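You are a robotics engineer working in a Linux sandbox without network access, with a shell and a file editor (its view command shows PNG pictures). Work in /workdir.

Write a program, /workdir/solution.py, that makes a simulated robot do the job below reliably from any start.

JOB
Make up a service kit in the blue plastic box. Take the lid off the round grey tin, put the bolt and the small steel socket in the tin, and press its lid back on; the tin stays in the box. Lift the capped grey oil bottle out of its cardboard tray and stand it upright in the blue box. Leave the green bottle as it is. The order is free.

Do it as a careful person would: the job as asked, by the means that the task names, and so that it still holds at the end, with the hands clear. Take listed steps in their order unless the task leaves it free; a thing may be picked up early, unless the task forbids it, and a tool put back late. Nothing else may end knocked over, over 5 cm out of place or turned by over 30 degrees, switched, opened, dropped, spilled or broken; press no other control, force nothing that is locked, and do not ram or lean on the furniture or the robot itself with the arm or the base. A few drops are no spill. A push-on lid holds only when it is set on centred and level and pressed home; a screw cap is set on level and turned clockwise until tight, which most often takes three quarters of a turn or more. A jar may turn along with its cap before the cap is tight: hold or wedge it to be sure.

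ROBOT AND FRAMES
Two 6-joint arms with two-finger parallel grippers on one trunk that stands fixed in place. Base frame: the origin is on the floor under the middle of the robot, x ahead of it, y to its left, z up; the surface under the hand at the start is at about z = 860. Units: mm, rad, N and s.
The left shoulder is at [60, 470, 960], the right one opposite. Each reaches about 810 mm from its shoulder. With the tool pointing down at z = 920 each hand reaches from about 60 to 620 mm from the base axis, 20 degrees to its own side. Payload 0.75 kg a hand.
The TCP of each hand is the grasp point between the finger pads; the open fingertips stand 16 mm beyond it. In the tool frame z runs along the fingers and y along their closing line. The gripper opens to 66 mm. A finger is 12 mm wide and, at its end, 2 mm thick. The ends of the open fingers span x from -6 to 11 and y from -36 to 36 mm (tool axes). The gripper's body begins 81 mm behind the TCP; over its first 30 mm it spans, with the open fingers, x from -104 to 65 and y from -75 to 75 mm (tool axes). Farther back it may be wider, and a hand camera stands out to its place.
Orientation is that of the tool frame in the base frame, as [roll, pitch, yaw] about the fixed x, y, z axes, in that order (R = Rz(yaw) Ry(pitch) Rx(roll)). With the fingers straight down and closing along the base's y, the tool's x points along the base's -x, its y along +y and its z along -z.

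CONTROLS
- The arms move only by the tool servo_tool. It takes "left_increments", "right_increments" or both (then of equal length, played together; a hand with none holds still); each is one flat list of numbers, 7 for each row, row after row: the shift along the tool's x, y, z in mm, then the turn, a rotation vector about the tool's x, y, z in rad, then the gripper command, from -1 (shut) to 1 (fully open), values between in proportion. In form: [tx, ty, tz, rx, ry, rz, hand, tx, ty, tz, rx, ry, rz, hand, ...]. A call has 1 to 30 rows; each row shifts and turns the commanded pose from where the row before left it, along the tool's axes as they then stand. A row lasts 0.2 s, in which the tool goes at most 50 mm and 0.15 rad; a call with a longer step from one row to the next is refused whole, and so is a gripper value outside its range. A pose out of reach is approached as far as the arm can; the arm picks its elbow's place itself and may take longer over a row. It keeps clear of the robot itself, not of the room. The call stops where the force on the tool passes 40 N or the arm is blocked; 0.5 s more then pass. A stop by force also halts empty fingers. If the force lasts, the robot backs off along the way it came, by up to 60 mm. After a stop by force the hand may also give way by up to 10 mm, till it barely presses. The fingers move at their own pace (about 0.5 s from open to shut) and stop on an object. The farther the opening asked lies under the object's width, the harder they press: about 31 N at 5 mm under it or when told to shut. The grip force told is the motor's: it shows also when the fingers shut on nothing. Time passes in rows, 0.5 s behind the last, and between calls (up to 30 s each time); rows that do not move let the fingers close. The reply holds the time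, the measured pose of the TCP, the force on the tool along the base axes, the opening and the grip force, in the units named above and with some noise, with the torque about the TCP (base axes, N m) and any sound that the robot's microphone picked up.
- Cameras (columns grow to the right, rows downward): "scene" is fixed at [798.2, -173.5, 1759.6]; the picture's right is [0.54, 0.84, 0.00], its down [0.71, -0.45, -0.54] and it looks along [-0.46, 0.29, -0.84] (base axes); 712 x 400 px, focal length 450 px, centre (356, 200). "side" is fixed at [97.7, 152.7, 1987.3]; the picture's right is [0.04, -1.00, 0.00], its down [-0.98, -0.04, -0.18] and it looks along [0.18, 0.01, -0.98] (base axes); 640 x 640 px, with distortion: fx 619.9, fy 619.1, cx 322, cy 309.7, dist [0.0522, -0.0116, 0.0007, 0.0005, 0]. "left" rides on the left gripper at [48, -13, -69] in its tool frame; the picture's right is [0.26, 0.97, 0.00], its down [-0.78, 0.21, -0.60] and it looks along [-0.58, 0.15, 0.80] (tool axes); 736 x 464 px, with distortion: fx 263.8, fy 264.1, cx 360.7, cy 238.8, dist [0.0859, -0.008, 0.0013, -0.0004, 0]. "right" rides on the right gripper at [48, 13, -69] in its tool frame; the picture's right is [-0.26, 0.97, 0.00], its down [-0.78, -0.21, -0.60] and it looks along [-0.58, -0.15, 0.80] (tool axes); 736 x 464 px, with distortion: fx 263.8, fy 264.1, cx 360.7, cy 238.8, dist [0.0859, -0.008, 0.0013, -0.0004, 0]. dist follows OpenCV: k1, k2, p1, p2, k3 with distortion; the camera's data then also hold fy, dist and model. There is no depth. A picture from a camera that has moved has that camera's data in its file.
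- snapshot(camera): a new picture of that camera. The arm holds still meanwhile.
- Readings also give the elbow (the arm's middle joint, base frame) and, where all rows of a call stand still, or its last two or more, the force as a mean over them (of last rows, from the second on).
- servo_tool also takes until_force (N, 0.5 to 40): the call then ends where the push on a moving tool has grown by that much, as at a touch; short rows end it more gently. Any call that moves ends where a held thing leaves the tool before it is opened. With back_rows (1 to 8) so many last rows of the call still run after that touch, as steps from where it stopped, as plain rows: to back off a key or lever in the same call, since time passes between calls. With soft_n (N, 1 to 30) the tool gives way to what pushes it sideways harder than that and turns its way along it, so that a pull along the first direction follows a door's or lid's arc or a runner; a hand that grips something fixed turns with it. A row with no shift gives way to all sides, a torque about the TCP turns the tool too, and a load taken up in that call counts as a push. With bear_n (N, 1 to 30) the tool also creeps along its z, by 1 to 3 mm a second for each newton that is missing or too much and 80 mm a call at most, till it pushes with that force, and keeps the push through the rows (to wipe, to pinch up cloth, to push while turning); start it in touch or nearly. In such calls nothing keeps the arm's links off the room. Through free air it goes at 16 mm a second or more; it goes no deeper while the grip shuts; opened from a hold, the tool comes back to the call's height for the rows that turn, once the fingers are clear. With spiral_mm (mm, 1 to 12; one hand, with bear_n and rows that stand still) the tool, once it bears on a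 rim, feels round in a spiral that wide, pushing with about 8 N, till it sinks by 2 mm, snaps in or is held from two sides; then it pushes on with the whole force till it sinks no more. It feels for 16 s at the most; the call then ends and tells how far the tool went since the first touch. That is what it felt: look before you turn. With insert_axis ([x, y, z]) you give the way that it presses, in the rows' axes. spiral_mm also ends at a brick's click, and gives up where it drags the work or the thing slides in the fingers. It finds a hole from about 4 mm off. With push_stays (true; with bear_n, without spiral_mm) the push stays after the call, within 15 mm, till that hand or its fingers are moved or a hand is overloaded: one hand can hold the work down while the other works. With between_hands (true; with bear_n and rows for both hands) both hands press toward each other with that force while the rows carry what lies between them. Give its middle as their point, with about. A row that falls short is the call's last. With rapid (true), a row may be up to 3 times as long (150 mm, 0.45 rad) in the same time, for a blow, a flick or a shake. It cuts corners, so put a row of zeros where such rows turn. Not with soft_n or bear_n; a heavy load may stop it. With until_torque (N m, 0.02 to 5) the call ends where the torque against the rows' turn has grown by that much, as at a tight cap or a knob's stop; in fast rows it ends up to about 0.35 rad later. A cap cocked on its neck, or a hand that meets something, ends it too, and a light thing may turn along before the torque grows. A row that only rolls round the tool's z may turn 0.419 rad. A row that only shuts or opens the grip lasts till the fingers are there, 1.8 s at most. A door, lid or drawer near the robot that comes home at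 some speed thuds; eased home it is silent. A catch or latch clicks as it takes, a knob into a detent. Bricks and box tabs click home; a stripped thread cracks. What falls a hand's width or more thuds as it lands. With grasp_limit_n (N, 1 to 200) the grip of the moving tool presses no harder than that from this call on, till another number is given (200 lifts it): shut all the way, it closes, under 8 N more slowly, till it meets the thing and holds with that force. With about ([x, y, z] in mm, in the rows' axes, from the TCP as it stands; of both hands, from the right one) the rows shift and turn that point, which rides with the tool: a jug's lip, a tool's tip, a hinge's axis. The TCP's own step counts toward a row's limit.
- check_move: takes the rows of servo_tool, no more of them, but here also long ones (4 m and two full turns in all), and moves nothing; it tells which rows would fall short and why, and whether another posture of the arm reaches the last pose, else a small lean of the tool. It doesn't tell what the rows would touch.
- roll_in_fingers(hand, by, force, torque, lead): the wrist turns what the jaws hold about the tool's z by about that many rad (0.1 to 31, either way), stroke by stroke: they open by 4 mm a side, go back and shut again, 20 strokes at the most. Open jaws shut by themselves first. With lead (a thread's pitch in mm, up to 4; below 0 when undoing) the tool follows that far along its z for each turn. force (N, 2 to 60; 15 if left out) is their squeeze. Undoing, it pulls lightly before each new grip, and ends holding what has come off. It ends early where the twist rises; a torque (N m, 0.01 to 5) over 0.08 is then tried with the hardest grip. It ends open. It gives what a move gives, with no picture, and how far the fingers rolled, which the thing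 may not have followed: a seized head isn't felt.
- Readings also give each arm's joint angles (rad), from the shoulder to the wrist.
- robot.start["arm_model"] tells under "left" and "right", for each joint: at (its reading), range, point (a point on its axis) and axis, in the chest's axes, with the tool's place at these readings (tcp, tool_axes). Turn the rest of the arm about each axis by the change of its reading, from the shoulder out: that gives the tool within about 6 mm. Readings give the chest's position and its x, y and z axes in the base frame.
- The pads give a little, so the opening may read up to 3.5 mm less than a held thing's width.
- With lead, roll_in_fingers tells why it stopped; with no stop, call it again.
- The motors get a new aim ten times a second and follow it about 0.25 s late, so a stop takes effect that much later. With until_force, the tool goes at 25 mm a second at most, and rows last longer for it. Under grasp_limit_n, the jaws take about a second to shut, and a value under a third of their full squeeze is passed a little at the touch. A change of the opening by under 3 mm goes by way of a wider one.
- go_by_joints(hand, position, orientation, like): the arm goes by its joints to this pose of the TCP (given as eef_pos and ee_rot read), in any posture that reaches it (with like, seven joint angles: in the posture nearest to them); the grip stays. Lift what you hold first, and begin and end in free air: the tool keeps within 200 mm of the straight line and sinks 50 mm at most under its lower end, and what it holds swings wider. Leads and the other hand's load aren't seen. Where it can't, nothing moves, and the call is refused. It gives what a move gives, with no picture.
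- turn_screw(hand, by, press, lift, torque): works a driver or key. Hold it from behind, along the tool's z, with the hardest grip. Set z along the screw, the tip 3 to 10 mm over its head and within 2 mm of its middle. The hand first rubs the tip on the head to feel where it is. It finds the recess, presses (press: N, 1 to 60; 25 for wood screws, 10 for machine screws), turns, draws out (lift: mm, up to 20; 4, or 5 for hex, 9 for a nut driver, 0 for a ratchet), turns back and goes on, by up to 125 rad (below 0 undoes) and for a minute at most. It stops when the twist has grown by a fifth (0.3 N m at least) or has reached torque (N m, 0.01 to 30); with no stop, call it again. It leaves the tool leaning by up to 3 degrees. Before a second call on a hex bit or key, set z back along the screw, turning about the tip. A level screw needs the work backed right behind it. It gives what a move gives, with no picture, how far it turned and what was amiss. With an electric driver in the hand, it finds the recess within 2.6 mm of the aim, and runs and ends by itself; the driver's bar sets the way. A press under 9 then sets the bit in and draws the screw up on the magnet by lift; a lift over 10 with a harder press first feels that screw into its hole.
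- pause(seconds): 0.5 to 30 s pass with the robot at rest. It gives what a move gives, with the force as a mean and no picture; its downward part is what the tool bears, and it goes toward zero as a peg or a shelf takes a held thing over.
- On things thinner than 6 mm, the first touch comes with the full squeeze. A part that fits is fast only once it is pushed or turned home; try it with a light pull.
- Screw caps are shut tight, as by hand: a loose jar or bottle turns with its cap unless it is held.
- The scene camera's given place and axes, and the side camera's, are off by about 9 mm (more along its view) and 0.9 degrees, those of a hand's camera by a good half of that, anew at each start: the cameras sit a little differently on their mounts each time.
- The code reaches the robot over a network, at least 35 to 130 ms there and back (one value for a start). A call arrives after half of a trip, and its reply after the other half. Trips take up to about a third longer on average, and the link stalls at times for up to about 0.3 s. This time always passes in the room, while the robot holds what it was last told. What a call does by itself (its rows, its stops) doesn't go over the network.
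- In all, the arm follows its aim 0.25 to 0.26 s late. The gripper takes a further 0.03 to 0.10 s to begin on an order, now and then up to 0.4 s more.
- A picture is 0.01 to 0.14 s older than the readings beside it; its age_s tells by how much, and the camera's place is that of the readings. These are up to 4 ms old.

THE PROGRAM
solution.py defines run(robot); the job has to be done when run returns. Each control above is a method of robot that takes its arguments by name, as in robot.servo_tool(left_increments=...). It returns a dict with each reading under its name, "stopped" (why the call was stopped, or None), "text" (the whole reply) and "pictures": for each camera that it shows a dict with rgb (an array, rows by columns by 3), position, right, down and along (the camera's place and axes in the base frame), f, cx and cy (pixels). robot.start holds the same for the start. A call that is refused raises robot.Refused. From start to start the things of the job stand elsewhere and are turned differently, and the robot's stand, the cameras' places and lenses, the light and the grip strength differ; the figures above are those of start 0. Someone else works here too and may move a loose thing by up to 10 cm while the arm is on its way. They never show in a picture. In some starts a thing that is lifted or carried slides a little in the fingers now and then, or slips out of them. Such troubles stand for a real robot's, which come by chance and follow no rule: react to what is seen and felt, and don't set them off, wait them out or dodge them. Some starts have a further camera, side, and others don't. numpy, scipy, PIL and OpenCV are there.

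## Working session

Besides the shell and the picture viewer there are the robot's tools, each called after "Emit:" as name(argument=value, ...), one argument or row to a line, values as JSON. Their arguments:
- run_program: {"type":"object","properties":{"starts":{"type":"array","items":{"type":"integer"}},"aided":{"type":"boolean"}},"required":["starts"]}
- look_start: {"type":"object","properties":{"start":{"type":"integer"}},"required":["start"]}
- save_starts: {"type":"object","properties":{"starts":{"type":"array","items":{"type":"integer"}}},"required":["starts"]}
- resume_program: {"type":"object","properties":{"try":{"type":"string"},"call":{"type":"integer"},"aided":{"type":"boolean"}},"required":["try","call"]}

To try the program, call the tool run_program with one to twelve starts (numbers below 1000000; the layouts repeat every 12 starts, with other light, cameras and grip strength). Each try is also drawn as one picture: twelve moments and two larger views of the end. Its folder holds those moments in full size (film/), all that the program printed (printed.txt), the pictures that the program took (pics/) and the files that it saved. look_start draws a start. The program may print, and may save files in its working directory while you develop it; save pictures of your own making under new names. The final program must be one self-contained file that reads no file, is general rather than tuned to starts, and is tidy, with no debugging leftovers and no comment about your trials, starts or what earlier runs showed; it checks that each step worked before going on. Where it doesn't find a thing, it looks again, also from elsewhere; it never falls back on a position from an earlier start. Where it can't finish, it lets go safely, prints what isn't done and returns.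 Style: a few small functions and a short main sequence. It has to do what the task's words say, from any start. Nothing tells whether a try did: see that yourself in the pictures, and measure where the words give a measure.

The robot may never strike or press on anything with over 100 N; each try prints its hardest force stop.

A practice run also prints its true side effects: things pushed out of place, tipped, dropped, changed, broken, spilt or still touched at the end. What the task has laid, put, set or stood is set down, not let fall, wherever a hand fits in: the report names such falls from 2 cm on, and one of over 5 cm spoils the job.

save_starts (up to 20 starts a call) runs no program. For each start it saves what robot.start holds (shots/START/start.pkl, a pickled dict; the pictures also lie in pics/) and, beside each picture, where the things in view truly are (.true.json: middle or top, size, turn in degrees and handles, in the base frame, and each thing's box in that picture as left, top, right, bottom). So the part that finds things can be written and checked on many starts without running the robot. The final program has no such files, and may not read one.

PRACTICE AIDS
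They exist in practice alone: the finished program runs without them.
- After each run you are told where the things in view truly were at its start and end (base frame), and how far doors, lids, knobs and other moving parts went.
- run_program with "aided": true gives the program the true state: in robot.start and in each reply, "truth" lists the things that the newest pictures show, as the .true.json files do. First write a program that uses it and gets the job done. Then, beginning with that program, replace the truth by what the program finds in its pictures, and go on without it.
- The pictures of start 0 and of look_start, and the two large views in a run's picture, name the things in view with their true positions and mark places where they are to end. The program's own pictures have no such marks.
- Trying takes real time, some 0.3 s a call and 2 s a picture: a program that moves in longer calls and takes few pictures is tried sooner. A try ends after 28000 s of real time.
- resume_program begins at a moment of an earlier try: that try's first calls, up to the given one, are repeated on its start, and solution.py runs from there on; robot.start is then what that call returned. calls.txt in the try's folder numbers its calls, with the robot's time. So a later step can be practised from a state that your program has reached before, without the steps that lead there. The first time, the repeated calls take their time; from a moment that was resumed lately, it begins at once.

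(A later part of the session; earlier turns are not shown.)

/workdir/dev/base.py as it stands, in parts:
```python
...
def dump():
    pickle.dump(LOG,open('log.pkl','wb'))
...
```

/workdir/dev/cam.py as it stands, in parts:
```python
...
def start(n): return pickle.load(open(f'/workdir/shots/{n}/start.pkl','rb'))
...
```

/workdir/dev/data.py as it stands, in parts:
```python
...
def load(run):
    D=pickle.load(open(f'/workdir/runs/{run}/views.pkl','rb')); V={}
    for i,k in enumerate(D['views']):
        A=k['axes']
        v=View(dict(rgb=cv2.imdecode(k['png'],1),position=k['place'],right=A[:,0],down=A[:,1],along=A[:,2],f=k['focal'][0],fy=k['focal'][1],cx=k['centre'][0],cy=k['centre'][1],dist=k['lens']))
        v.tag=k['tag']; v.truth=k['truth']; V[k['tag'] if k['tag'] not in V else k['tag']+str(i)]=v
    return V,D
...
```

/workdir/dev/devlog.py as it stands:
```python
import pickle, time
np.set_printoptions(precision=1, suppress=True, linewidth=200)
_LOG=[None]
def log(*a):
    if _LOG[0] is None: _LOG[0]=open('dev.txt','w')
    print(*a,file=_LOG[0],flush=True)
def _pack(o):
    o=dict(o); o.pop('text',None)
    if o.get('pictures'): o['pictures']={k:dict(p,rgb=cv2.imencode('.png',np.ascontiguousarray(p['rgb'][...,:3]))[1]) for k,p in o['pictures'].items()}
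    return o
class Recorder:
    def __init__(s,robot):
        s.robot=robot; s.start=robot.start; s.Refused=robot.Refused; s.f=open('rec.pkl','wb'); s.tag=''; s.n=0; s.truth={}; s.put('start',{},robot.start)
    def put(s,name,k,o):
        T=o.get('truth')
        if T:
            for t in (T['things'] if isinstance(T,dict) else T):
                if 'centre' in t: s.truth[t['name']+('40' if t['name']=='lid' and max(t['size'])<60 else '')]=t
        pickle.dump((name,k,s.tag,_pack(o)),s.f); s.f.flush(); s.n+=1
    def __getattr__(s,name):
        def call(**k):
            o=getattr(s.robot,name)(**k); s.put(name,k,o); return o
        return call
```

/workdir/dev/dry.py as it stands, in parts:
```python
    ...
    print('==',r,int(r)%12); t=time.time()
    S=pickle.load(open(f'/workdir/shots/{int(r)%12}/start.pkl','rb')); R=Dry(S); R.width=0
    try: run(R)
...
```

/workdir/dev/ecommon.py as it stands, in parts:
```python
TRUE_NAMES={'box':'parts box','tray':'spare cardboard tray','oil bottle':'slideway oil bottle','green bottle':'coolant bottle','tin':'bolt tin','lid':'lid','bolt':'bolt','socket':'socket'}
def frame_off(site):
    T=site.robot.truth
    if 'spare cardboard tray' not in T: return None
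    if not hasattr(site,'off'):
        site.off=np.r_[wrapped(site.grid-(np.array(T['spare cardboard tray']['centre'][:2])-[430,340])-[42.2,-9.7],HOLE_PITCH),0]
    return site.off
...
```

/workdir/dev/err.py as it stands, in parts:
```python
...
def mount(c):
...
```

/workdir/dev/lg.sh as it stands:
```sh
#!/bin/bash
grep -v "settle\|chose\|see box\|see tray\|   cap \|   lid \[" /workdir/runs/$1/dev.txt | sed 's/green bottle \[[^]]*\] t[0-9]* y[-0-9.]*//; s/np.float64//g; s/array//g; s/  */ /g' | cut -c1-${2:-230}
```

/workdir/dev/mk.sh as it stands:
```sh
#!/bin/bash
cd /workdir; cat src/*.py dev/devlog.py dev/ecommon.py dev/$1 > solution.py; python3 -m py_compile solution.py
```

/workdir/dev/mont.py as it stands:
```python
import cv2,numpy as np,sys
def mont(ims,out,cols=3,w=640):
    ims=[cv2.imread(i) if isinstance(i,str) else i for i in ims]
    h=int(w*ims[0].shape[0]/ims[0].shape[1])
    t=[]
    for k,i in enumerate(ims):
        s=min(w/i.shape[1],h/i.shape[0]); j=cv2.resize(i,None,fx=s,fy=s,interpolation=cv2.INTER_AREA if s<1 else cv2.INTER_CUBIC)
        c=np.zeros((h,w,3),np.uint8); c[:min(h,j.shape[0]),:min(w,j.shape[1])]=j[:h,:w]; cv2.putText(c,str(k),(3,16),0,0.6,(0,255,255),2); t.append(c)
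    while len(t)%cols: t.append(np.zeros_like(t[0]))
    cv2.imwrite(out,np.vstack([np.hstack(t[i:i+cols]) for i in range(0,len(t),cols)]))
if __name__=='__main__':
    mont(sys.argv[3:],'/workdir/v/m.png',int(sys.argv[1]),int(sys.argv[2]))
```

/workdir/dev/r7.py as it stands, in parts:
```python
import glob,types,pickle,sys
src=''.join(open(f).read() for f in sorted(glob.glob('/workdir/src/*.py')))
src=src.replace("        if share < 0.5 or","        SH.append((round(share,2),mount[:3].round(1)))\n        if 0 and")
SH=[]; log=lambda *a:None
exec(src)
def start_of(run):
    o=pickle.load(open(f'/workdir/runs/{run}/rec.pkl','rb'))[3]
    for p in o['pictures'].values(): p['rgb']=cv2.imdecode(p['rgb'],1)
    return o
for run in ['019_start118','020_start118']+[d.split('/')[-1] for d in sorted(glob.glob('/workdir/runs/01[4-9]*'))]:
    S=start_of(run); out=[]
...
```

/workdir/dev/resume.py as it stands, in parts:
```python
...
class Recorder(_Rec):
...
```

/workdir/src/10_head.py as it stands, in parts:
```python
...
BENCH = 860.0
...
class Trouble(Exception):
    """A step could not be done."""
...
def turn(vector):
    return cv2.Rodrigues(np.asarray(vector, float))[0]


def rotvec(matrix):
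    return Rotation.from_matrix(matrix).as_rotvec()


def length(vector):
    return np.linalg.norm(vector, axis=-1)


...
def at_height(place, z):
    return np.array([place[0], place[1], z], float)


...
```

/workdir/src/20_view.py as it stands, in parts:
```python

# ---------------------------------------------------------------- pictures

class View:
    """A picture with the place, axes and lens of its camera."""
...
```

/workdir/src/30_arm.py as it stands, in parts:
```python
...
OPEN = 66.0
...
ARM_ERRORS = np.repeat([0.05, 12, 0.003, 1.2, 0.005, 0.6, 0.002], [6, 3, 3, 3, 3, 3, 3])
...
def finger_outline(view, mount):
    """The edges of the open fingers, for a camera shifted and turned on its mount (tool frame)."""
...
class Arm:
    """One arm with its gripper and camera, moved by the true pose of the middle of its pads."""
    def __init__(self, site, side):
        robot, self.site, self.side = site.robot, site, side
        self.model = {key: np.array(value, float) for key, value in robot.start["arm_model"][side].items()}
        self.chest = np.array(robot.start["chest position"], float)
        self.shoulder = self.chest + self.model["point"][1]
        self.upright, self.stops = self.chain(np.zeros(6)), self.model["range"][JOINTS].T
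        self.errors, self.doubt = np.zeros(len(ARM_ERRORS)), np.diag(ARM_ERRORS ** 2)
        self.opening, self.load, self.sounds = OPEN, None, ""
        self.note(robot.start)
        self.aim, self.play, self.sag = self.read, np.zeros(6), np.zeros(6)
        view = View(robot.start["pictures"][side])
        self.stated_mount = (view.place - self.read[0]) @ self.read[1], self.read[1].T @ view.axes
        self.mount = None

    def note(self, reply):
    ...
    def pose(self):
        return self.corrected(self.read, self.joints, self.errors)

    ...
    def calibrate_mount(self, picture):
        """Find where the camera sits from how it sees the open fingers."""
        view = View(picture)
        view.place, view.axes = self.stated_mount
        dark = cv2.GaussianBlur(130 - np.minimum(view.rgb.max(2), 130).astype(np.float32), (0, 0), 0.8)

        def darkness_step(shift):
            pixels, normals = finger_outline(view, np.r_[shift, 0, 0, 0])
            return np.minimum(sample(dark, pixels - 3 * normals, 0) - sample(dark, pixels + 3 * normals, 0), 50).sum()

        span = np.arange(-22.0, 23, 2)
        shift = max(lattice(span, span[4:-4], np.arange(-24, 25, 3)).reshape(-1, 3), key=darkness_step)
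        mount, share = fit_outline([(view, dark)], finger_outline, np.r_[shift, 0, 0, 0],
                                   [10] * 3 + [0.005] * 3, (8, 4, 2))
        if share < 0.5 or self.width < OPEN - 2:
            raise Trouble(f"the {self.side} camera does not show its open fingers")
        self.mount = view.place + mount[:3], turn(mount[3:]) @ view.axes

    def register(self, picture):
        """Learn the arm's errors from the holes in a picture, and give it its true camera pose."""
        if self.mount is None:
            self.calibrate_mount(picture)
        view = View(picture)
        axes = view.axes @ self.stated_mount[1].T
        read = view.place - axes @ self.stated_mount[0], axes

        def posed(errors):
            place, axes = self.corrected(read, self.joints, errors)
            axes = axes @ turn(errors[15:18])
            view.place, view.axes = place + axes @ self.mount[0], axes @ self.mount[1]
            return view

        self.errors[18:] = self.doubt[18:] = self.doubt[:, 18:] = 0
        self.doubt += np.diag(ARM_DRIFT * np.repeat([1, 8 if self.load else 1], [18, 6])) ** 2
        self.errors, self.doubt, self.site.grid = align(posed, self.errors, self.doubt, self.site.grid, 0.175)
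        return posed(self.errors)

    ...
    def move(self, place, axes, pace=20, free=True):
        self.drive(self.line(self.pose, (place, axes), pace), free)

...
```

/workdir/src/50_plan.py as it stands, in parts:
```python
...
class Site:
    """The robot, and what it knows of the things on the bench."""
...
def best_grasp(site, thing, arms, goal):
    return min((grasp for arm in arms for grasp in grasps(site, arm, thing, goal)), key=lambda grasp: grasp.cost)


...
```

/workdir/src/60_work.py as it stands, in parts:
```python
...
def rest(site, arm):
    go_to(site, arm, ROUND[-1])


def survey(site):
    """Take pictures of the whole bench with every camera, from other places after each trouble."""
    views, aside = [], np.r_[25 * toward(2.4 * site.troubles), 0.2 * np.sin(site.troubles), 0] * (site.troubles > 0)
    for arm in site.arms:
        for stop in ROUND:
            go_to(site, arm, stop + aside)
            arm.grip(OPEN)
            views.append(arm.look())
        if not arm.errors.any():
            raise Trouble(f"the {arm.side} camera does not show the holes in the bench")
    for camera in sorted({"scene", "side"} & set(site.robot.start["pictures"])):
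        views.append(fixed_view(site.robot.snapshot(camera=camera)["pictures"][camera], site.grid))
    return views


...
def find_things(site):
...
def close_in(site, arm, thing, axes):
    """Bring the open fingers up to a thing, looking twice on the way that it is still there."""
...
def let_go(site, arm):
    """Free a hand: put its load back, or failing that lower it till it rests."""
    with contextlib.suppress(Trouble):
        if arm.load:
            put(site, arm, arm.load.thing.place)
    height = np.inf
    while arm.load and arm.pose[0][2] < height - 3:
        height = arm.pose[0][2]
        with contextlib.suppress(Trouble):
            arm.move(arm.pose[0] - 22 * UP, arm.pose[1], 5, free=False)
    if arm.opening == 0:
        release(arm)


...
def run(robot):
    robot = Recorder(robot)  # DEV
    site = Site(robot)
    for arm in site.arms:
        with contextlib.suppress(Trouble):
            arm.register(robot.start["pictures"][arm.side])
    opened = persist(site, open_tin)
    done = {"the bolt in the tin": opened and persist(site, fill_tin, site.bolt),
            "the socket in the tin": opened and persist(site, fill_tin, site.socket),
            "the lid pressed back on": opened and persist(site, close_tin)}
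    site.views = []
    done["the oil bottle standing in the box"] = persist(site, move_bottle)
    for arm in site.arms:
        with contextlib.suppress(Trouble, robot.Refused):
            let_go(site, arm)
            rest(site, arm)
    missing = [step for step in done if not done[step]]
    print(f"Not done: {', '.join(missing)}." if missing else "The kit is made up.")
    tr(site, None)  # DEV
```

Emit:
save_starts(
  starts=[2040,2041,2042,2043,2044,2045,2046,2047,2048,2049,2050,2051,2052,2053,2054,2055,2056,2057,2058,2059],
)

```text
shots/2040: start.pkl, pics/000_scene.true.json, pics/000_right.true.json, pics/000_left.true.json, pics/000_side.true.json
shots/2041: start.pkl, pics/000_scene.true.json, pics/000_right.true.json, pics/000_left.true.json, pics/000_side.true.json
shots/2042: start.pkl, pics/000_scene.true.json, pics/000_right.true.json, pics/000_left.true.json, pics/000_side.true.json
shots/2043: start.pkl, pics/000_scene.true.json, pics/000_right.true.json, pics/000_left.true.json, pics/000_side.true.json
shots/2044: start.pkl, pics/000_scene.true.json, pics/000_right.true.json, pics/000_left.true.json, pics/000_side.true.json
shots/2045: start.pkl, pics/000_scene.true.json, pics/000_right.true.json, pics/000_left.true.json, pics/000_side.true.json
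shots/2046: start.pkl, pics/000_scene.true.json, pics/000_right.true.json, pics/000_left.true.json, pics/000_side.true.json
shots/2047: start.pkl, pics/000_scene.true.json, pics/000_right.true.json, pics/000_left.true.json, pics/000_side.true.json
shots/2048: start.pkl, pics/000_scene.true.json, pics/000_right.true.json, pics/000_left.true.json, pics/000_side.true.json
shots/2049: start.pkl, pics/000_scene.true.json, pics/000_right.true.json, pics/000_left.true.json, pics/000_side.true.json
shots/2050: start.pkl, pics/000_scene.true.json, pics/000_right.true.json, pics/000_left.true.json, pics/000_side.true.json
shots/2051: start.pkl, pics/000_scene.true.json, pics/000_right.true.json, pics/000_left.true.json, pics/000_side.true.json
shots/2052: start.pkl, pics/000_scene.true.json, pics/000_right.true.json, pics/000_left.true.json, pics/000_side.true.json
shots/2053: start.pkl, pics/000_scene.true.json, pics/000_right.true.json, pics/000_left.true.json, pics/000_side.true.json
shots/2054: start.pkl, pics/000_scene.true.json, pics/000_right.true.json, pics/000_left.true.json, pics/000_side.true.json
shots/2055: start.pkl, pics/000_scene.true.json, pics/000_right.true.json, pics/000_left.true.json, pics/000_side.true.json
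shots/2056: start.pkl, pics/000_scene.true.json, pics/000_right.true.json, pics/000_left.true.json, pics/000_side.true.json
shots/2057: start.pkl, pics/000_scene.true.json, pics/000_right.true.json, pics/000_left.true.json, pics/000_side.true.json
shots/2058: start.pkl, pics/000_scene.true.json, pics/000_right.true.json, pics/000_left.true.json, pics/000_side.true.json
shots/2059: start.pkl, pics/000_scene.true.json, pics/000_right.true.json, pics/000_left.true.json, pics/000_side.true.json
```

```bash
cd /workdir; cat > dev/r9.py <<'E'
import glob,types,pickle,sys,os
src=''.join(open(f).read() for f in sorted(glob.glob('/workdir/src/*.py')))
src=src.replace("        if share < 0.5 or","        SH.append((round(share,2),mount[:3].round(1)))\n        if 0 and")
SH=[]; log=lambda *a:None
exec(src); np.set_printoptions(precision=1,suppress=True,linewidth=200)
def rstart(run):
    o=pickle.load(open(f'{run}/rec.pkl','rb'))[3]
    for p in o['pictures'].values(): p['rgb']=cv2.imdecode(p['rgb'],1)
    return o
starts={int(d.split('start')[-1]):(rstart,d) for d in sorted(glob.glob('/workdir/runs/01[4-9]*'))}
starts.update({int(os.path.basename(d)):(lambda d:pickle.load(open(d+'/start.pkl','rb')),d) for d in glob.glob('/workdir/shots/*')})
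rows=[]
for n,(f,d) in sorted(starts.items()):
    S=f(d)
    for side in ('right','left'):
        a=Arm(types.SimpleNamespace(robot=types.SimpleNamespace(start=S)),side); a.calibrate_mount(S['pictures'][side]); rgb=S['pictures'][side]['rgb']
        rows.append((n,side,(rgb.min(2)>=250).mean(),np.median(rgb.max(2)[330:400,130:200]),np.percentile(rgb.max(2),95),SH[-1][0],*SH[-1][1]))
pickle.dump(rows,open('/workdir/dev/mounts.pkl','wb'))
print(len(rows),'side cam missing',sum('side' not in f(d)['pictures'] for f,d in starts.values()))
print('most saturated'); 
for r in sorted(rows,key=lambda r:-r[2])[:14]: print(r[:2],np.round(r[2:],2).tolist())
print('darkest')
for r in sorted(rows,key=lambda r:r[4])[:4]: print(r[:2],np.round(r[2:],2).tolist())
print('worst share')
for r in sorted(rows,key=lambda r:r[5])[:12]: print(r[:2],np.round(r[2:],2).tolist())
M=np.array([r[6:] for r in rows]); print(M.mean(0),M.std(0),M.min(0),M.max(0))
E
timeout 570 python3 dev/r9.py
```

```text
206 side cam missing 0
most saturated
(1202, 'left') [0.39, 80.0, 255.0, 1.0, 6.5, 1.0, -12.3]
(2039, 'left') [0.1, 48.0, 255.0, 1.0, -2.3, -2.0, -0.6]
(2014, 'right') [0.1, 36.0, 255.0, 0.89, 4.7, 3.5, -6.6]
(2031, 'left') [0.09, 41.0, 255.0, 1.0, -5.3, -1.2, -0.7]
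(2010, 'left') [0.09, 45.0, 255.0, 0.92, 5.7, 1.8, -10.7]
(2017, 'left') [0.08, 44.0, 255.0, 1.0, -1.6, -0.3, -13.9]
(2009, 'left') [0.08, 42.0, 255.0, 0.79, 1.7, 2.4, -5.2]
(2025, 'left') [0.08, 38.0, 255.0, 1.0, 6.9, 2.1, -12.3]
(2024, 'right') [0.08, 37.0, 255.0, 0.99, -10.4, -3.6, 12.4]
(2006, 'right') [0.07, 31.0, 255.0, 1.0, -4.1, 0.5, 0.5]
(2042, 'left') [0.07, 42.0, 255.0, 0.92, -3.6, 0.2, -0.5]
(13, 'right') [0.05, 31.0, 255.0, 1.0, -7.7, 1.5, 0.1]
(4, 'right') [0.05, 31.0, 255.0, 0.96, -8.7, 1.6, 1.6]
(2059, 'right') [0.05, 27.0, 252.0, 0.99, -13.9, -3.3, 6.0]
darkest
(30, 'left') [0.0, 17.0, 176.0, 1.0, -4.0, -7.1, 3.6]
(2058, 'right') [0.0, 16.0, 190.0, 1.0, -0.5, 1.4, -0.0]
(107, 'right') [0.0, 24.0, 192.0, 0.93, 1.9, 4.3, -2.7]
(106, 'right') [0.0, 36.0, 194.0, 0.97, -5.5, -4.3, 2.4]
worst share
(16, 'left') [0.0, 124.0, 211.0, 0.49, -5.0, 5.4, -4.1]
(112, 'left') [0.0, 18.0, 242.0, 0.49, 7.2, -2.7, -22.0]
(29, 'left') [0.0, 104.0, 223.0, 0.65, -5.8, 2.1, -13.7]
(101, 'left') [0.03, 140.0, 250.0, 0.67, -15.7, 1.5, -6.6]
(2056, 'left') [0.01, 88.0, 238.0, 0.68, -7.3, 0.1, 7.4]
(5, 'left') [0.02, 133.0, 254.0, 0.69, -3.5, 2.8, -7.3]
(2032, 'left') [0.0, 47.0, 220.0, 0.78, -6.8, 0.4, -4.1]
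(2033, 'left') [0.01, 138.0, 235.0, 0.78, -6.4, 3.8, 1.2]
(2045, 'left') [0.01, 22.0, 249.0, 0.78, 1.0, -2.7, -1.2]
(2009, 'left') [0.08, 42.0, 255.0, 0.79, 1.7, 2.4, -5.2]
(2020, 'left') [0.02, 128.0, 242.0, 0.79, -6.3, 2.6, 4.4]
(2021, 'left') [0.01, 40.0, 248.0, 0.79, -1.8, 0.7, -3.1]
[-3.6  0.3 -1.4] [4.7 3.2 5.8] [-15.7  -7.5 -22. ] [ 7.2 11.8 16.6]
```

```bash
cd /workdir && cat > dev/r10.py <<'E'
exec(open('/workdir/dev/r9.py').read().split('starts={')[0])
def rec(run):
    f=open(f'/workdir/runs/{run}/rec.pkl','rb'); 
    while True:
        try: n,k,t,o=pickle.load(f)
        except EOFError: return
        if n in('start','snapshot'):
            for p in o['pictures'].values(): p['rgb']=cv2.imdecode(p['rgb'],1)
        yield n,k,o
ims=[]
for run in ['018_start112','017_start29','018_start101','014_start5']:
    out=[]
    for n,k,o in rec(run):
        if n=='start': S=o; a=Arm(types.SimpleNamespace(robot=types.SimpleNamespace(start=S)),'left')
        if n=='start' or n=='snapshot' and k['camera']=='left':
            a.calibrate_mount(o['pictures']['left']); out.append(SH[-1])
            if n=='start':
                v=View(o['pictures']['left']); v.place,v.axes=a.stated_mount; im=v.rgb.copy()
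                for p in finger_outline(v,np.r_[SH[-1][1],rotvec(a.mount[1]@v.axes.T)])[0]: cv2.circle(im,tuple(p.round().astype(int)),1,(255,0,0),-1)
                cv2.imwrite(f'/workdir/v/f{len(ims)}.png',im[...,::-1]); ims.append(1)
        if len(out)==5: break
    print(run,[(float(s),m.tolist()) for s,m in out])
E
python3 dev/r10.py; python3 dev/mont.py 2 600 v/f0.png v/f1.png v/f2.png shots/1202/pics/000_left.png
```

```text
018_start112 [(0.49, [7.2, -2.7, -22.0]), (1.0, [2.0, -3.3, -10.6]), (0.93, [1.9, -3.9, -10.4]), (0.93, [1.7, -4.2, -10.5]), (0.96, [1.6, -3.8, -10.6])]
017_start29 [(0.65, [-5.8, 2.1, -13.7]), (0.96, [-8.7, 1.1, -4.8]), (0.61, [-4.4, 3.1, -19.6]), (0.92, [-8.6, 0.9, -5.0]), (1.0, [-8.5, 1.2, -4.7])]
018_start101 [(0.67, [-15.7, 1.5, -6.6]), (0.96, [-17.3, 0.7, -1.9]), (0.96, [-17.1, 0.8, -2.1]), (0.72, [-16.0, 1.4, -6.7]), (0.99, [-17.2, 0.8, -2.0])]
014_start5 [(0.69, [-3.5, 2.8, -7.3]), (0.97, [-3.8, 2.7, -7.2]), (0.79, [-3.3, 3.0, -7.1]), (0.85, [-4.1, 2.8, -7.5]), (0.99, [-3.9, 2.6, -7.1])]
```

View /workdir/v/m.png

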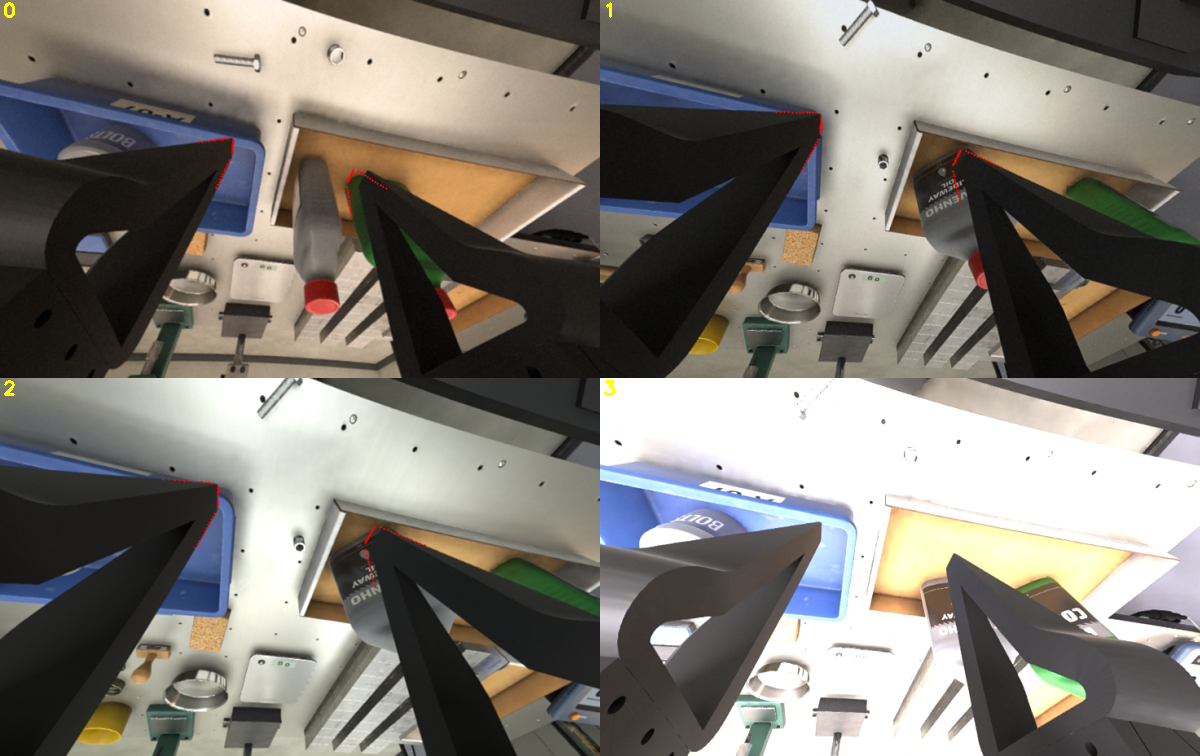

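```bash
cd /workdir && python3 - <<'E'
def sub(p,a,b):
    s=open(p).read(); assert s.count(a)==1,(p,a); open(p,'w').write(s.replace(a,b))
A='src/30_arm.py'; W='src/60_work.py'
sub(A,'''        self.mount = None
''','''        self.mount, self.mount_fit = self.stated_mount, 0.0
''')
sub(A,'''        """Find where the camera sits from how it sees the open fingers."""''','''        """Find where the camera sits from how it sees the open fingers; the clearest sight of them counts."""''')
sub(A,'''        if share < 0.5 or self.width < OPEN - 2:
            raise Trouble(f"the {self.side} camera does not show its open fingers")
        self.mount = view.place + mount[:3], turn(mount[3:]) @ view.axes
''','''        log('   mount', self.side, round(share, 2), mount[:3])  # DEV
        if share > self.mount_fit:
            self.doubt += np.diag(ARM_ERRORS * length(view.place + mount[:3] - self.mount[0]) / 30) ** 2
            self.mount, self.mount_fit = (view.place + mount[:3], turn(mount[3:]) @ view.axes), share
''')
sub(A,'''        if self.mount is None:
            self.calibrate''','''        if self.mount_fit < 0.9 and self.width > OPEN - 2:
            self.calibrate''')
sub(W,'''        if not arm.errors.any():
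            raise Trouble(f"the {arm.side} camera does not show the holes in the bench")''','''        if arm.mount_fit < 0.6 or not arm.errors.any():
            raise Trouble(f"the {arm.side} camera does not show both its fingers and the holes in the bench")''')
sub(W,'''        with contextlib.suppress(Trouble):
            arm.register(robot.start["pictures"][arm.side])''','''        arm.register(robot.start["pictures"][arm.side])''')
E
cat > dev/survey_only.py <<'E'
def run(robot):
    robot=Recorder(robot); site=Site(robot)
    for arm in site.arms: arm.register(robot.start["pictures"][arm.side])
    find_things(site); T=robot.truth; off=frame_off(site)
    arm=max(site.arms,key=lambda a:(robot.start['pictures'][a.side]['rgb'].min(2)>=250).mean())
    for th in (site.bolt,site.socket):
        t=T[TRUE_NAMES[th.name]]; th.place=at_height(np.array(t['centre'])+off,BENCH); th.yaw=np.radians(t['yaw']); th.score=1
    for th in (site.bolt,site.socket,site.lid,site.oil):
        try:
            g=best_grasp(site,th,[arm],None)
            if g.cost<4: close_in(site,arm,th,g.axes); arm.move(arm.pose[0]-40*g.axes[:,2],g.axes)
        except Trouble as e: log('TROUBLE',e)
    rest(site,arm)
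E
bash dev/mk.sh survey_only.py
```

```text
(no output)
```

Emit:
run_program(
  starts=[1202,2039,2014,2024,2017,112],
  aided=true,
)

```text
start 1202: the program ran to its end; ended at 161 s after 49 calls; force stops 0; side effects: none; picture: runs/025_start1202/film.png
truly, at the start (base frame, mm): bolt tin middle [450.0, -180.0, 899.0], turned -90.0 degrees; bolt middle [240.0, -39.0, 869.0], turned 136.0 degrees; socket middle [272.0, 84.0, 874.0], turned -7.0 degrees; slideway oil bottle middle [482.0, 224.0, 974.0], turned -68.0 degrees; box top [450.0, -120.0, 864.0], turned -90.0 degrees; coolant bottle middle [473.0, 383.0, 974.0], turned -41.0 degrees; lid middle [450.0, -180.0, 942.0], turned -90.0 degrees; lid middle [482.0, 224.0, 1078.0], turned -68.0 degrees; parts box middle [450.0, -120.0, 897.0], turned -90.0 degrees; spare cardboard tray middle [430.0, 290.0, 886.0], turned 0.0 degrees; lid middle [473.0, 383.0, 1078.0], turned -42.0 degrees; inspection card middle [595.0, -240.0, 860.0], turned -86.0 degrees; tarnished aluminium block middle [330.0, -550.0, 870.0], turned -90.0 degrees; aluminium block middle [597.0, 285.0, 908.0], turned -90.0 degrees; sanding block middle [640.0, -100.0, 875.0], turned -5.0 degrees
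truly, at the end (base frame, mm): bolt tin middle [450.0, -180.0, 899.0], turned -90.0 degrees; bolt middle [240.0, -39.0, 869.0], turned 136.0 degrees; socket middle [272.0, 84.0, 874.0], turned -7.0 degrees; slideway oil bottle middle [482.0, 224.0, 974.0], turned -68.0 degrees; box top [450.0, -120.0, 864.0], turned -90.0 degrees; coolant bottle middle [473.0, 383.0, 974.0], turned -41.0 degrees; lid middle [473.0, 383.0, 1078.0], turned -42.0 degrees; tarnished aluminium block middle [330.0, -550.0, 870.0], turned -90.0 degrees; lid middle [482.0, 224.0, 1078.0], turned -68.0 degrees; spare cardboard tray middle [430.0, 290.0, 886.0], turned 0.0 degrees; aluminium block middle [450.0, -550.0, 870.0], turned -90.0 degrees; lid middle [450.0, -180.0, 942.0], turned -90.0 degrees; aluminium block middle [597.0, 386.0, 908.0], turned -90.0 degrees

start 2039: the program ran to its end; ended at 155 s after 50 calls; force stops 0; side effects: none; picture: runs/025_start2039/film.png
truly, at the start (base frame, mm): bolt tin middle [450.0, -130.0, 899.0], turned -90.0 degrees; bolt middle [307.0, -130.0, 869.0], turned 104.0 degrees; socket middle [275.0, 25.0, 874.0], turned -179.0 degrees; slideway oil bottle middle [477.0, 179.0, 974.0], turned 102.0 degrees; box top [450.0, -70.0, 864.0], turned -90.0 degrees; coolant bottle middle [457.0, 364.0, 974.0], turned 169.0 degrees; lid middle [477.0, 179.0, 1078.0], turned 101.0 degrees; lid middle [450.0, -130.0, 942.0], turned -90.0 degrees; parts box middle [450.0, -70.0, 897.0], turned -90.0 degrees; lid middle [457.0, 364.0, 1078.0], turned 169.0 degrees; inspection card middle [595.0, -190.0, 860.0], turned -86.0 degrees; spare cardboard tray middle [430.0, 340.0, 886.0], turned 0.0 degrees; tarnished aluminium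 block middle [330.0, -500.0, 870.0], turned -90.0 degrees; aluminium block middle [450.0, -500.0, 870.0], turned -90.0 degrees; sanding block middle [640.0, -50.0, 875.0], turned -5.0 degrees
truly, at the end (base frame, mm): bolt tin middle [450.0, -130.0, 899.0], turned -90.0 degrees; bolt middle [307.0, -130.0, 869.0], turned 104.0 degrees; socket middle [275.0, 25.0, 874.0], turned -179.0 degrees; slideway oil bottle middle [477.0, 179.0, 974.0], turned 102.0 degrees; box top [450.0, -70.0, 864.0], turned -90.0 degrees; coolant bottle middle [457.0, 364.0, 974.0], turned 169.0 degrees; lid middle [457.0, 364.0, 1078.0], turned 169.0 degrees; tarnished aluminium block middle [330.0, -500.0, 870.0], turned -90.0 degrees; spare cardboard tray middle [430.0, 340.0, 886.0], turned 0.0 degrees; lid middle [477.0, 179.0, 1078.0], turned 101.0 degrees; aluminium block middle [450.0, -500.0, 870.0], turned -90.0 degrees; lid middle [450.0, -130.0, 942.0], turned -90.0 degrees; aluminium block middle [597.0, 436.0, 908.0], turned -90.0 degrees

start 2014: the program ran to its end; ended at 147 s after 45 calls; force stops 0; side effects: none; picture: runs/025_start2014/film.png
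truly, at the start (base frame, mm): bolt tin middle [500.0, -130.0, 899.0], turned -90.0 degrees; bolt middle [323.0, -111.0, 869.0], turned 142.0 degrees; socket middle [356.0, -52.0, 874.0], turned 153.0 degrees; slideway oil bottle middle [500.0, 194.0, 974.0], turned -97.0 degrees; box top [500.0, -70.0, 864.0], turned -90.0 degrees; coolant bottle middle [461.0, 379.0, 974.0], turned 52.0 degrees; lid middle [500.0, 194.0, 1078.0], turned -97.0 degrees; lid middle [500.0, -130.0, 942.0], turned -90.0 degrees; parts box middle [500.0, -70.0, 897.0], turned -90.0 degrees; lid middle [461.0, 379.0, 1078.0], turned 52.0 degrees; tarnished aluminium block middle [380.0, -500.0, 870.0], turned -90.0 degrees; spare cardboard tray middle [480.0, 340.0, 886.0], turned 0.0 degrees; inspection card middle [645.0, -190.0, 860.0], turned -86.0 degrees; aluminium block middle [500.0, -500.0, 870.0], turned -90.0 degrees
truly, at the end (base frame, mm): bolt tin middle [500.0, -130.0, 899.0], turned -90.0 degrees; bolt middle [323.0, -111.0, 869.0], turned 142.0 degrees; socket middle [345.0, 10.0, 874.0], turned 151.0 degrees; slideway oil bottle middle [500.0, 194.0, 974.0], turned -97.0 degrees; box top [500.0, -70.0, 864.0], turned -90.0 degrees; coolant bottle middle [461.0, 379.0, 974.0], turned 52.0 degrees; lid middle [461.0, 379.0, 1078.0], turned 52.0 degrees; tarnished aluminium block middle [380.0, -500.0, 870.0], turned -90.0 degrees; lid middle [500.0, 194.0, 1078.0], turned -97.0 degrees; spare cardboard tray middle [480.0, 340.0, 886.0], turned 0.0 degrees; aluminium block middle [500.0, -500.0, 870.0], turned -90.0 degrees
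truly, parts that move: bench scale tare button slides from 0 (shut) to 2 (open) mm: -0 at the start, -0 to -0 on the way, -0 at the end; degreaser bottle trigger turns from 0 (shut) to 20 (open) degrees: -0 at the start, -0 to -0 on the way, -0 at the end

start 2024: the program ran to its end; ended at 151 s after 48 calls; force stops 0; side effects: none; picture: runs/025_start2024/film.png
truly, at the start (base frame, mm): bolt tin middle [450.0, -130.0, 899.0], turned -90.0 degrees; bolt middle [300.0, -129.0, 869.0], turned 101.0 degrees; socket middle [265.0, 152.0, 874.0], turned -155.0 degrees; slideway oil bottle middle [401.0, 284.0, 974.0], turned 122.0 degrees; box top [450.0, -70.0, 864.0], turned -90.0 degrees; coolant bottle middle [436.0, 449.0, 974.0], turned -96.0 degrees; lid middle [401.0, 284.0, 1078.0], turned 122.0 degrees; lid middle [450.0, -130.0, 942.0], turned -90.0 degrees; parts box middle [450.0, -70.0, 897.0], turned -90.0 degrees; spare cardboard tray middle [430.0, 340.0, 886.0], turned 0.0 degrees; lid middle [436.0, 449.0, 1078.0], turned -96.0 degrees; inspection card middle [595.0, -190.0, 860.0], turned -86.0 degrees
truly, at the end (base frame, mm): bolt tin middle [450.0, -130.0, 899.0], turned -90.0 degrees; bolt middle [300.0, -129.0, 869.0], turned 101.0 degrees; socket middle [265.0, 152.0, 874.0], turned -155.0 degrees; slideway oil bottle middle [401.0, 284.0, 974.0], turned 122.0 degrees; box top [450.0, -70.0, 864.0], turned -90.0 degrees; coolant bottle middle [436.0, 449.0, 974.0], turned -96.0 degrees; lid middle [436.0, 449.0, 1078.0], turned -96.0 degrees; lid middle [401.0, 284.0, 1078.0], turned 122.0 degrees; tarnished aluminium block middle [330.0, -500.0, 870.0], turned -90.0 degrees; spare cardboard tray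 middle [430.0, 340.0, 886.0], turned 0.0 degrees; aluminium block middle [450.0, -500.0, 870.0], turned -90.0 degrees; lid middle [450.0, -130.0, 942.0], turned -90.0 degrees; aluminium block middle [597.0, 436.0, 908.0], turned -90.0 degrees
truly, parts that move: bench scale tare button slides from 0 (shut) to 2 (open) mm: -0 at the start, -0 to -0 on the way, -0 at the end; degreaser bottle trigger turns from 0 (shut) to 20 (open) degrees: -0 at the start, -0 to -0 on the way, -0 at the end

start 2017: the program ran to its end; ended at 146 s after 47 calls; force stops 0; side effects: none; picture: runs/025_start2017/film.png
truly, at the start (base frame, mm): bolt tin middle [450.0, -130.0, 899.0], turned -90.0 degrees; bolt middle [238.0, 106.0, 869.0], turned -40.0 degrees; socket middle [284.0, 189.0, 874.0], turned 162.0 degrees; slideway oil bottle middle [469.0, 192.0, 974.0], turned 110.0 degrees; box top [450.0, -70.0, 864.0], turned -90.0 degrees; coolant bottle middle [473.0, 486.0, 974.0], turned -110.0 degrees; lid middle [469.0, 192.0, 1078.0], turned 110.0 degrees; lid middle [450.0, -130.0, 942.0], turned -90.0 degrees; parts box middle [450.0, -70.0, 897.0], turned -90.0 degrees; spare cardboard tray middle [430.0, 340.0, 886.0], turned 0.0 degrees; lid middle [473.0, 486.0, 1078.0], turned -110.0 degrees; inspection card middle [595.0, -190.0, 860.0], turned -86.0 degrees; sanding block middle [640.0, -50.0, 875.0], turned -5.0 degrees
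truly, at the end (base frame, mm): bolt tin middle [450.0, -130.0, 899.0], turned -90.0 degrees; bolt middle [238.0, 106.0, 869.0], turned -40.0 degrees; socket middle [284.0, 189.0, 874.0], turned 162.0 degrees; slideway oil bottle middle [469.0, 192.0, 974.0], turned 110.0 degrees; box top [450.0, -70.0, 864.0], turned -90.0 degrees; coolant bottle middle [473.0, 486.0, 974.0], turned -110.0 degrees; lid middle [473.0, 486.0, 1078.0], turned -110.0 degrees; tarnished aluminium block middle [330.0, -500.0, 870.0], turned -90.0 degrees; lid middle [469.0, 192.0, 1078.0], turned 110.0 degrees; spare cardboard tray middle [430.0, 340.0, 886.0], turned 0.0 degrees; aluminium block middle [450.0, -500.0, 870.0], turned -90.0 degrees; lid middle [450.0, -130.0, 942.0], turned -90.0 degrees; aluminium block middle [597.0, 436.0, 908.0], turned -90.0 degrees

start 112: the program ran to its end; ended at 154 s after 52 calls; force stops 0; side effects: none; picture: runs/025_start112/film.png
truly, at the start (base frame, mm): bolt tin middle [450.0, -130.0, 899.0], turned -90.0 degrees; bolt middle [281.0, 27.0, 869.0], turned -82.0 degrees; socket middle [246.0, 145.0, 874.0], turned 17.0 degrees; slideway oil bottle middle [450.0, 170.0, 974.0], turned -173.0 degrees; box top [450.0, -70.0, 864.0], turned -90.0 degrees; coolant bottle middle [436.0, 299.0, 974.0], turned 89.0 degrees; lid middle [450.0, 170.0, 1078.0], turned -173.0 degrees; lid middle [436.0, 299.0, 1078.0], turned 89.0 degrees; lid middle [450.0, -130.0, 942.0], turned -90.0 degrees; parts box middle [450.0, -70.0, 897.0], turned -90.0 degrees; spare cardboard tray middle [430.0, 340.0, 886.0], turned 0.0 degrees
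truly, at the end (base frame, mm): bolt tin middle [450.0, -130.0, 899.0], turned -90.0 degrees; bolt middle [281.0, 27.0, 869.0], turned -82.0 degrees; socket middle [246.0, 145.0, 874.0], turned 17.0 degrees; slideway oil bottle middle [450.0, 170.0, 974.0], turned -173.0 degrees; box top [450.0, -70.0, 864.0], turned -90.0 degrees; coolant bottle middle [436.0, 299.0, 974.0], turned 89.0 degrees; lid middle [436.0, 299.0, 1078.0], turned 89.0 degrees; tarnished aluminium block middle [330.0, -500.0, 870.0], turned -90.0 degrees; spare cardboard tray middle [430.0, 340.0, 886.0], turned 0.0 degrees; lid middle [450.0, 170.0, 1078.0], turned -173.0 degrees; aluminium block middle [450.0, -500.0, 870.0], turned -90.0 degrees; lid middle [450.0, -130.0, 942.0], turned -90.0 degrees; aluminium block middle [597.0, 435.0, 908.0], turned -90.0 degrees
truly, parts that move: bench scale tare button slides from 0 (shut) to 2 (open) mm: -0 at the start, -0 to -0 on the way, -0 at the end; degreaser bottle trigger turns from 0 (shut) to 20 (open) degrees: -0 at the start, -0 to -0 on the way, -0 at the end
```

```bash
cd /workdir; for s in 1202 2039 2014 2024 2017 112; do echo "== $s"; grep -v "settle\|chose\|   lid \[\|   cap\|PICK" runs/025_start$s/dev.txt | sed 's/np.float64//g; s/array//g; s/  */ /g; s/confirm/c/; s/\[ /[/g' | tr '\n' ';' | cut -c1-1000; echo; done
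```

```text
== 1202
 mount right 0.99 [3.3 0.4 -6. ]; mount left 1.0 [6.5 1. -12.3]; see box 10 [452.9 -115. 860. ] 90.0 0.26 h 75 err [-0. 0.9]; see tray 10 [431.3 290.7 860. ] -90.0 0.25 h 52 err [-1.6 -3.4]; found lid [453.1 -175.8 919.3] 0.575 err [0.2 0.1]; see bolt 10 [242.5 -35. 860. ] 138.0 0.34 h 7.5 err [-0.4 -0.1]; see socket 10 [275.5 88. 860. ] 0.0 0.36 h 28 err [0.6 -0.1]; c bolt [0. -0.5 0. ] 2.0 0.32 err [0. -0.5]; c bolt [1. -0.5 0. ] 1.0 0.42 err [1. -1.]; c socket [-1.5 0. 0. ] 0.0 0.41 err [-1.5 0. ]; c socket [0. -0.5 0. ] 0.0 0.52 err [-1.5 -0.5]; c oil bottle [1.5 0. 0. ] 0.0 0.18 err [0.6 0.4]; c oil bottle [0.8 -0.5 -1.2] 0.0 0.7 err [1.4 -0.1];

== 2039
 mount right 0.96 [-5. 2.4 6.1]; mount left 1.0 [-2.3 -2. -0.6]; see box 10 [452.9 -68.8 860. ] -91.0 0.17 h 75 err [0.4 0.7]; see tray 10 [430. 338.7 860. ] -90.0 0.2 h 52 err [-2.5 -1.9]; found lid [452.8 -129.2 919.2] 0.8111111111111111 err [0.2 0.3]; see bolt 10 [309. -129. 860.] 106.0 0.49 h 7.5 err [-0.5 0.4]; see socket 10 [277.5 26.5 860. ] 0.0 0.49 h 28 err [-0. 0.9]; c bolt [-0.5 -1.5 0. ] 5.0 0.44 err [-0.5 -1.5]; c bolt [0. -1.5 0. ] 1.0 0.47 err [-0.5 -3. ]; c socket [-1.5 1.5 0. ] 0.0 0.57 err [-1.5 1.5]; c socket [-1. 0. 0.] 0.0 0.75 err [-2.5 1.5]; c oil bottle [-0.5 0. 0. ] 0.0 0.73 err [-0. -0.1]; c oil bottle [0.4 0. -0.3] 0.0 1.0 err [0.4 -0. ];

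== 2014
 mount right 0.89 [4.7 3.5 -6.6]; mount left 0.82 [2.7 7.6 -4.3]; mount right 1.0 [4.8 2.9 -6.7]; mount left 0.97 [2.6 8. -4.3]; see box 10 [500.5 -67.4 860. ] -89.0 0.15 h 75 err [-1.4 -0.5]; see tray 10 [479.3 340. 860. ] -90.0 0.21 h 52 err [-2.6 -3.1]; found lid [502.3 -126.9 918.8] 0.8083333333333333 err [0.4 -0. ]; see bolt 10 [325. -108.5 860. ] 145.0 0.42 h 7.5 err [0.1 -0.6]; see socket 10 [358.5 -48.5 860. ] 0.0 0.65 h 28 err [0.6 0.4]; c bolt [-0.5 -0.5 0. ] -1.0 0.47 err [-0.5 -0.5]; c bolt [0.5 0. 0. ] 2.0 0.51 err [0. -0.5]; c socket [0. 0. 0.] 0.0 0.78 err [0. 0.]; c socket [23. -16. 0.] 0.0 0.04 err [34. -78.];TROUBLE the socket is not where it should be; c lid [0.5 1. 0. ] 0.0 0.8 err [0.9 1. ]; c lid [0.5 -0.5 0. ] 0.0 0.82 err [1.4 0.5];

== 2024
 mount right 0.99 [-10.4 -3.6 12.4]; mount left 0.92 [-5.8 1.4 -1.9]; see box 10 [451.6 -72.7 860. ] -91.0 0.24 h 75 err [0.4 0.3]; see tray 10 [430. 332. 860.] -90.0 0.25 h 52 err [-1.2 -5. ]; found lid [451.5 -133. 919.2] 0.7666666666666667 err [0.3 -0. ]; see bolt 10 [301. -131.5 860. ] 104.0 0.52 h 7.5 err [-0.2 0.5]; see socket 10 [266.5 149. 860. ] 0.0 0.45 h 28 err [0.3 -0. ]; c bolt [0. 0. 0.] 2.0 0.49 err [0. 0.]; c bolt [0. 0. 0.] -1.0 0.55 err [0. 0.]; c socket [-0.5 -2. 0. ] 0.0 0.73 err [-0.5 -2. ]; c socket [1. 2.5 0. ] 0.0 0.87 err [0.5 0.5]; c lid [0. 0. 0.] 0.0 0.86 err [0.3 -0. ]; c lid [0.5 0.5 0. ] 0.0 0.91 err [0.8 0.5];

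== 2017
 mount right 1.0 [1.1 0.6 -2.1]; mount left 1.0 [-1.6 -0.3 -13.9]; see box 10 [451.6 -68.8 860. ] -91.0 0.26 h 75 err [0.2 -0. ]; see tray 10 [430. 337.3 860. ] -90.0 0.24 h 52 err [-1.3 -4. ]; found lid [451.7 -128.6 919. ] 0.8027777777777778 err [0.4 0.1]; see bolt 10 [240. 107.5 860. ] -38.0 0.45 h 7.5 err [0.7 0.2]; see socket 10 [285.5 190. 860. ] 0.0 0.6 h 28 err [0.2 -0.3]; c bolt [2. -0.5 0. ] 1.0 0.4 err [2. -0.5]; c bolt [-1. 0.5 0. ] 1.0 0.38 err [1. 0.]; c socket [0.5 0. 0. ] 0.0 0.73 err [0.5 0. ]; c socket [-3.5 -0.5 0. ] 0.0 0.81 err [-3. -0.5]; c oil bottle [-0.5 -0.5 0. ] 0.0 0.67 err [0.2 -0.3]; c oil bottle [0.3 -0. -0.3] 0.0 1.0 err [0.5 -0.3];

== 112
 mount right 0.92 [-10.7 -2. 0.4]; mount left 0.49 [7.2 -2.7 -22. ]; mount left 0.99 [1.9 -3.4 -10.7]; see box 10 [448.9 -80.7 860. ] 89.0 0.22 h 75 err [0.5 0.4]; see tray 10 [426. 326.7 860. ] -90.0 0.21 h 52 err [-2.4 -2.3]; found lid [448.8 -141.1 919.3] 0.6 err [0.4 -0. ]; see bolt 10 [280. 15.5 860. ] -82.0 0.6 h 7.5 err [0.6 -0.4]; see socket 10 [245. 134. 860.] 0.0 0.55 h 28 err [0.6 0.1]; c bolt [0.5 0. 0. ] -1.0 0.52 err [0.5 0. ]; c bolt [-0.5 0. 0. ] 1.0 0.56 err [0. 0.]; c socket [0. 0. 0.] 0.0 0.82 err [0. 0.]; c socket [0.5 0.5 0. ] 0.0 0.88 err [0.5 0.5]; c lid [0. 0.5 0. ] 0.0 0.86 err [0.4 0.5]; c lid [0. 0. 0.] 0.0 0.91 err [0.4 0.5];
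```

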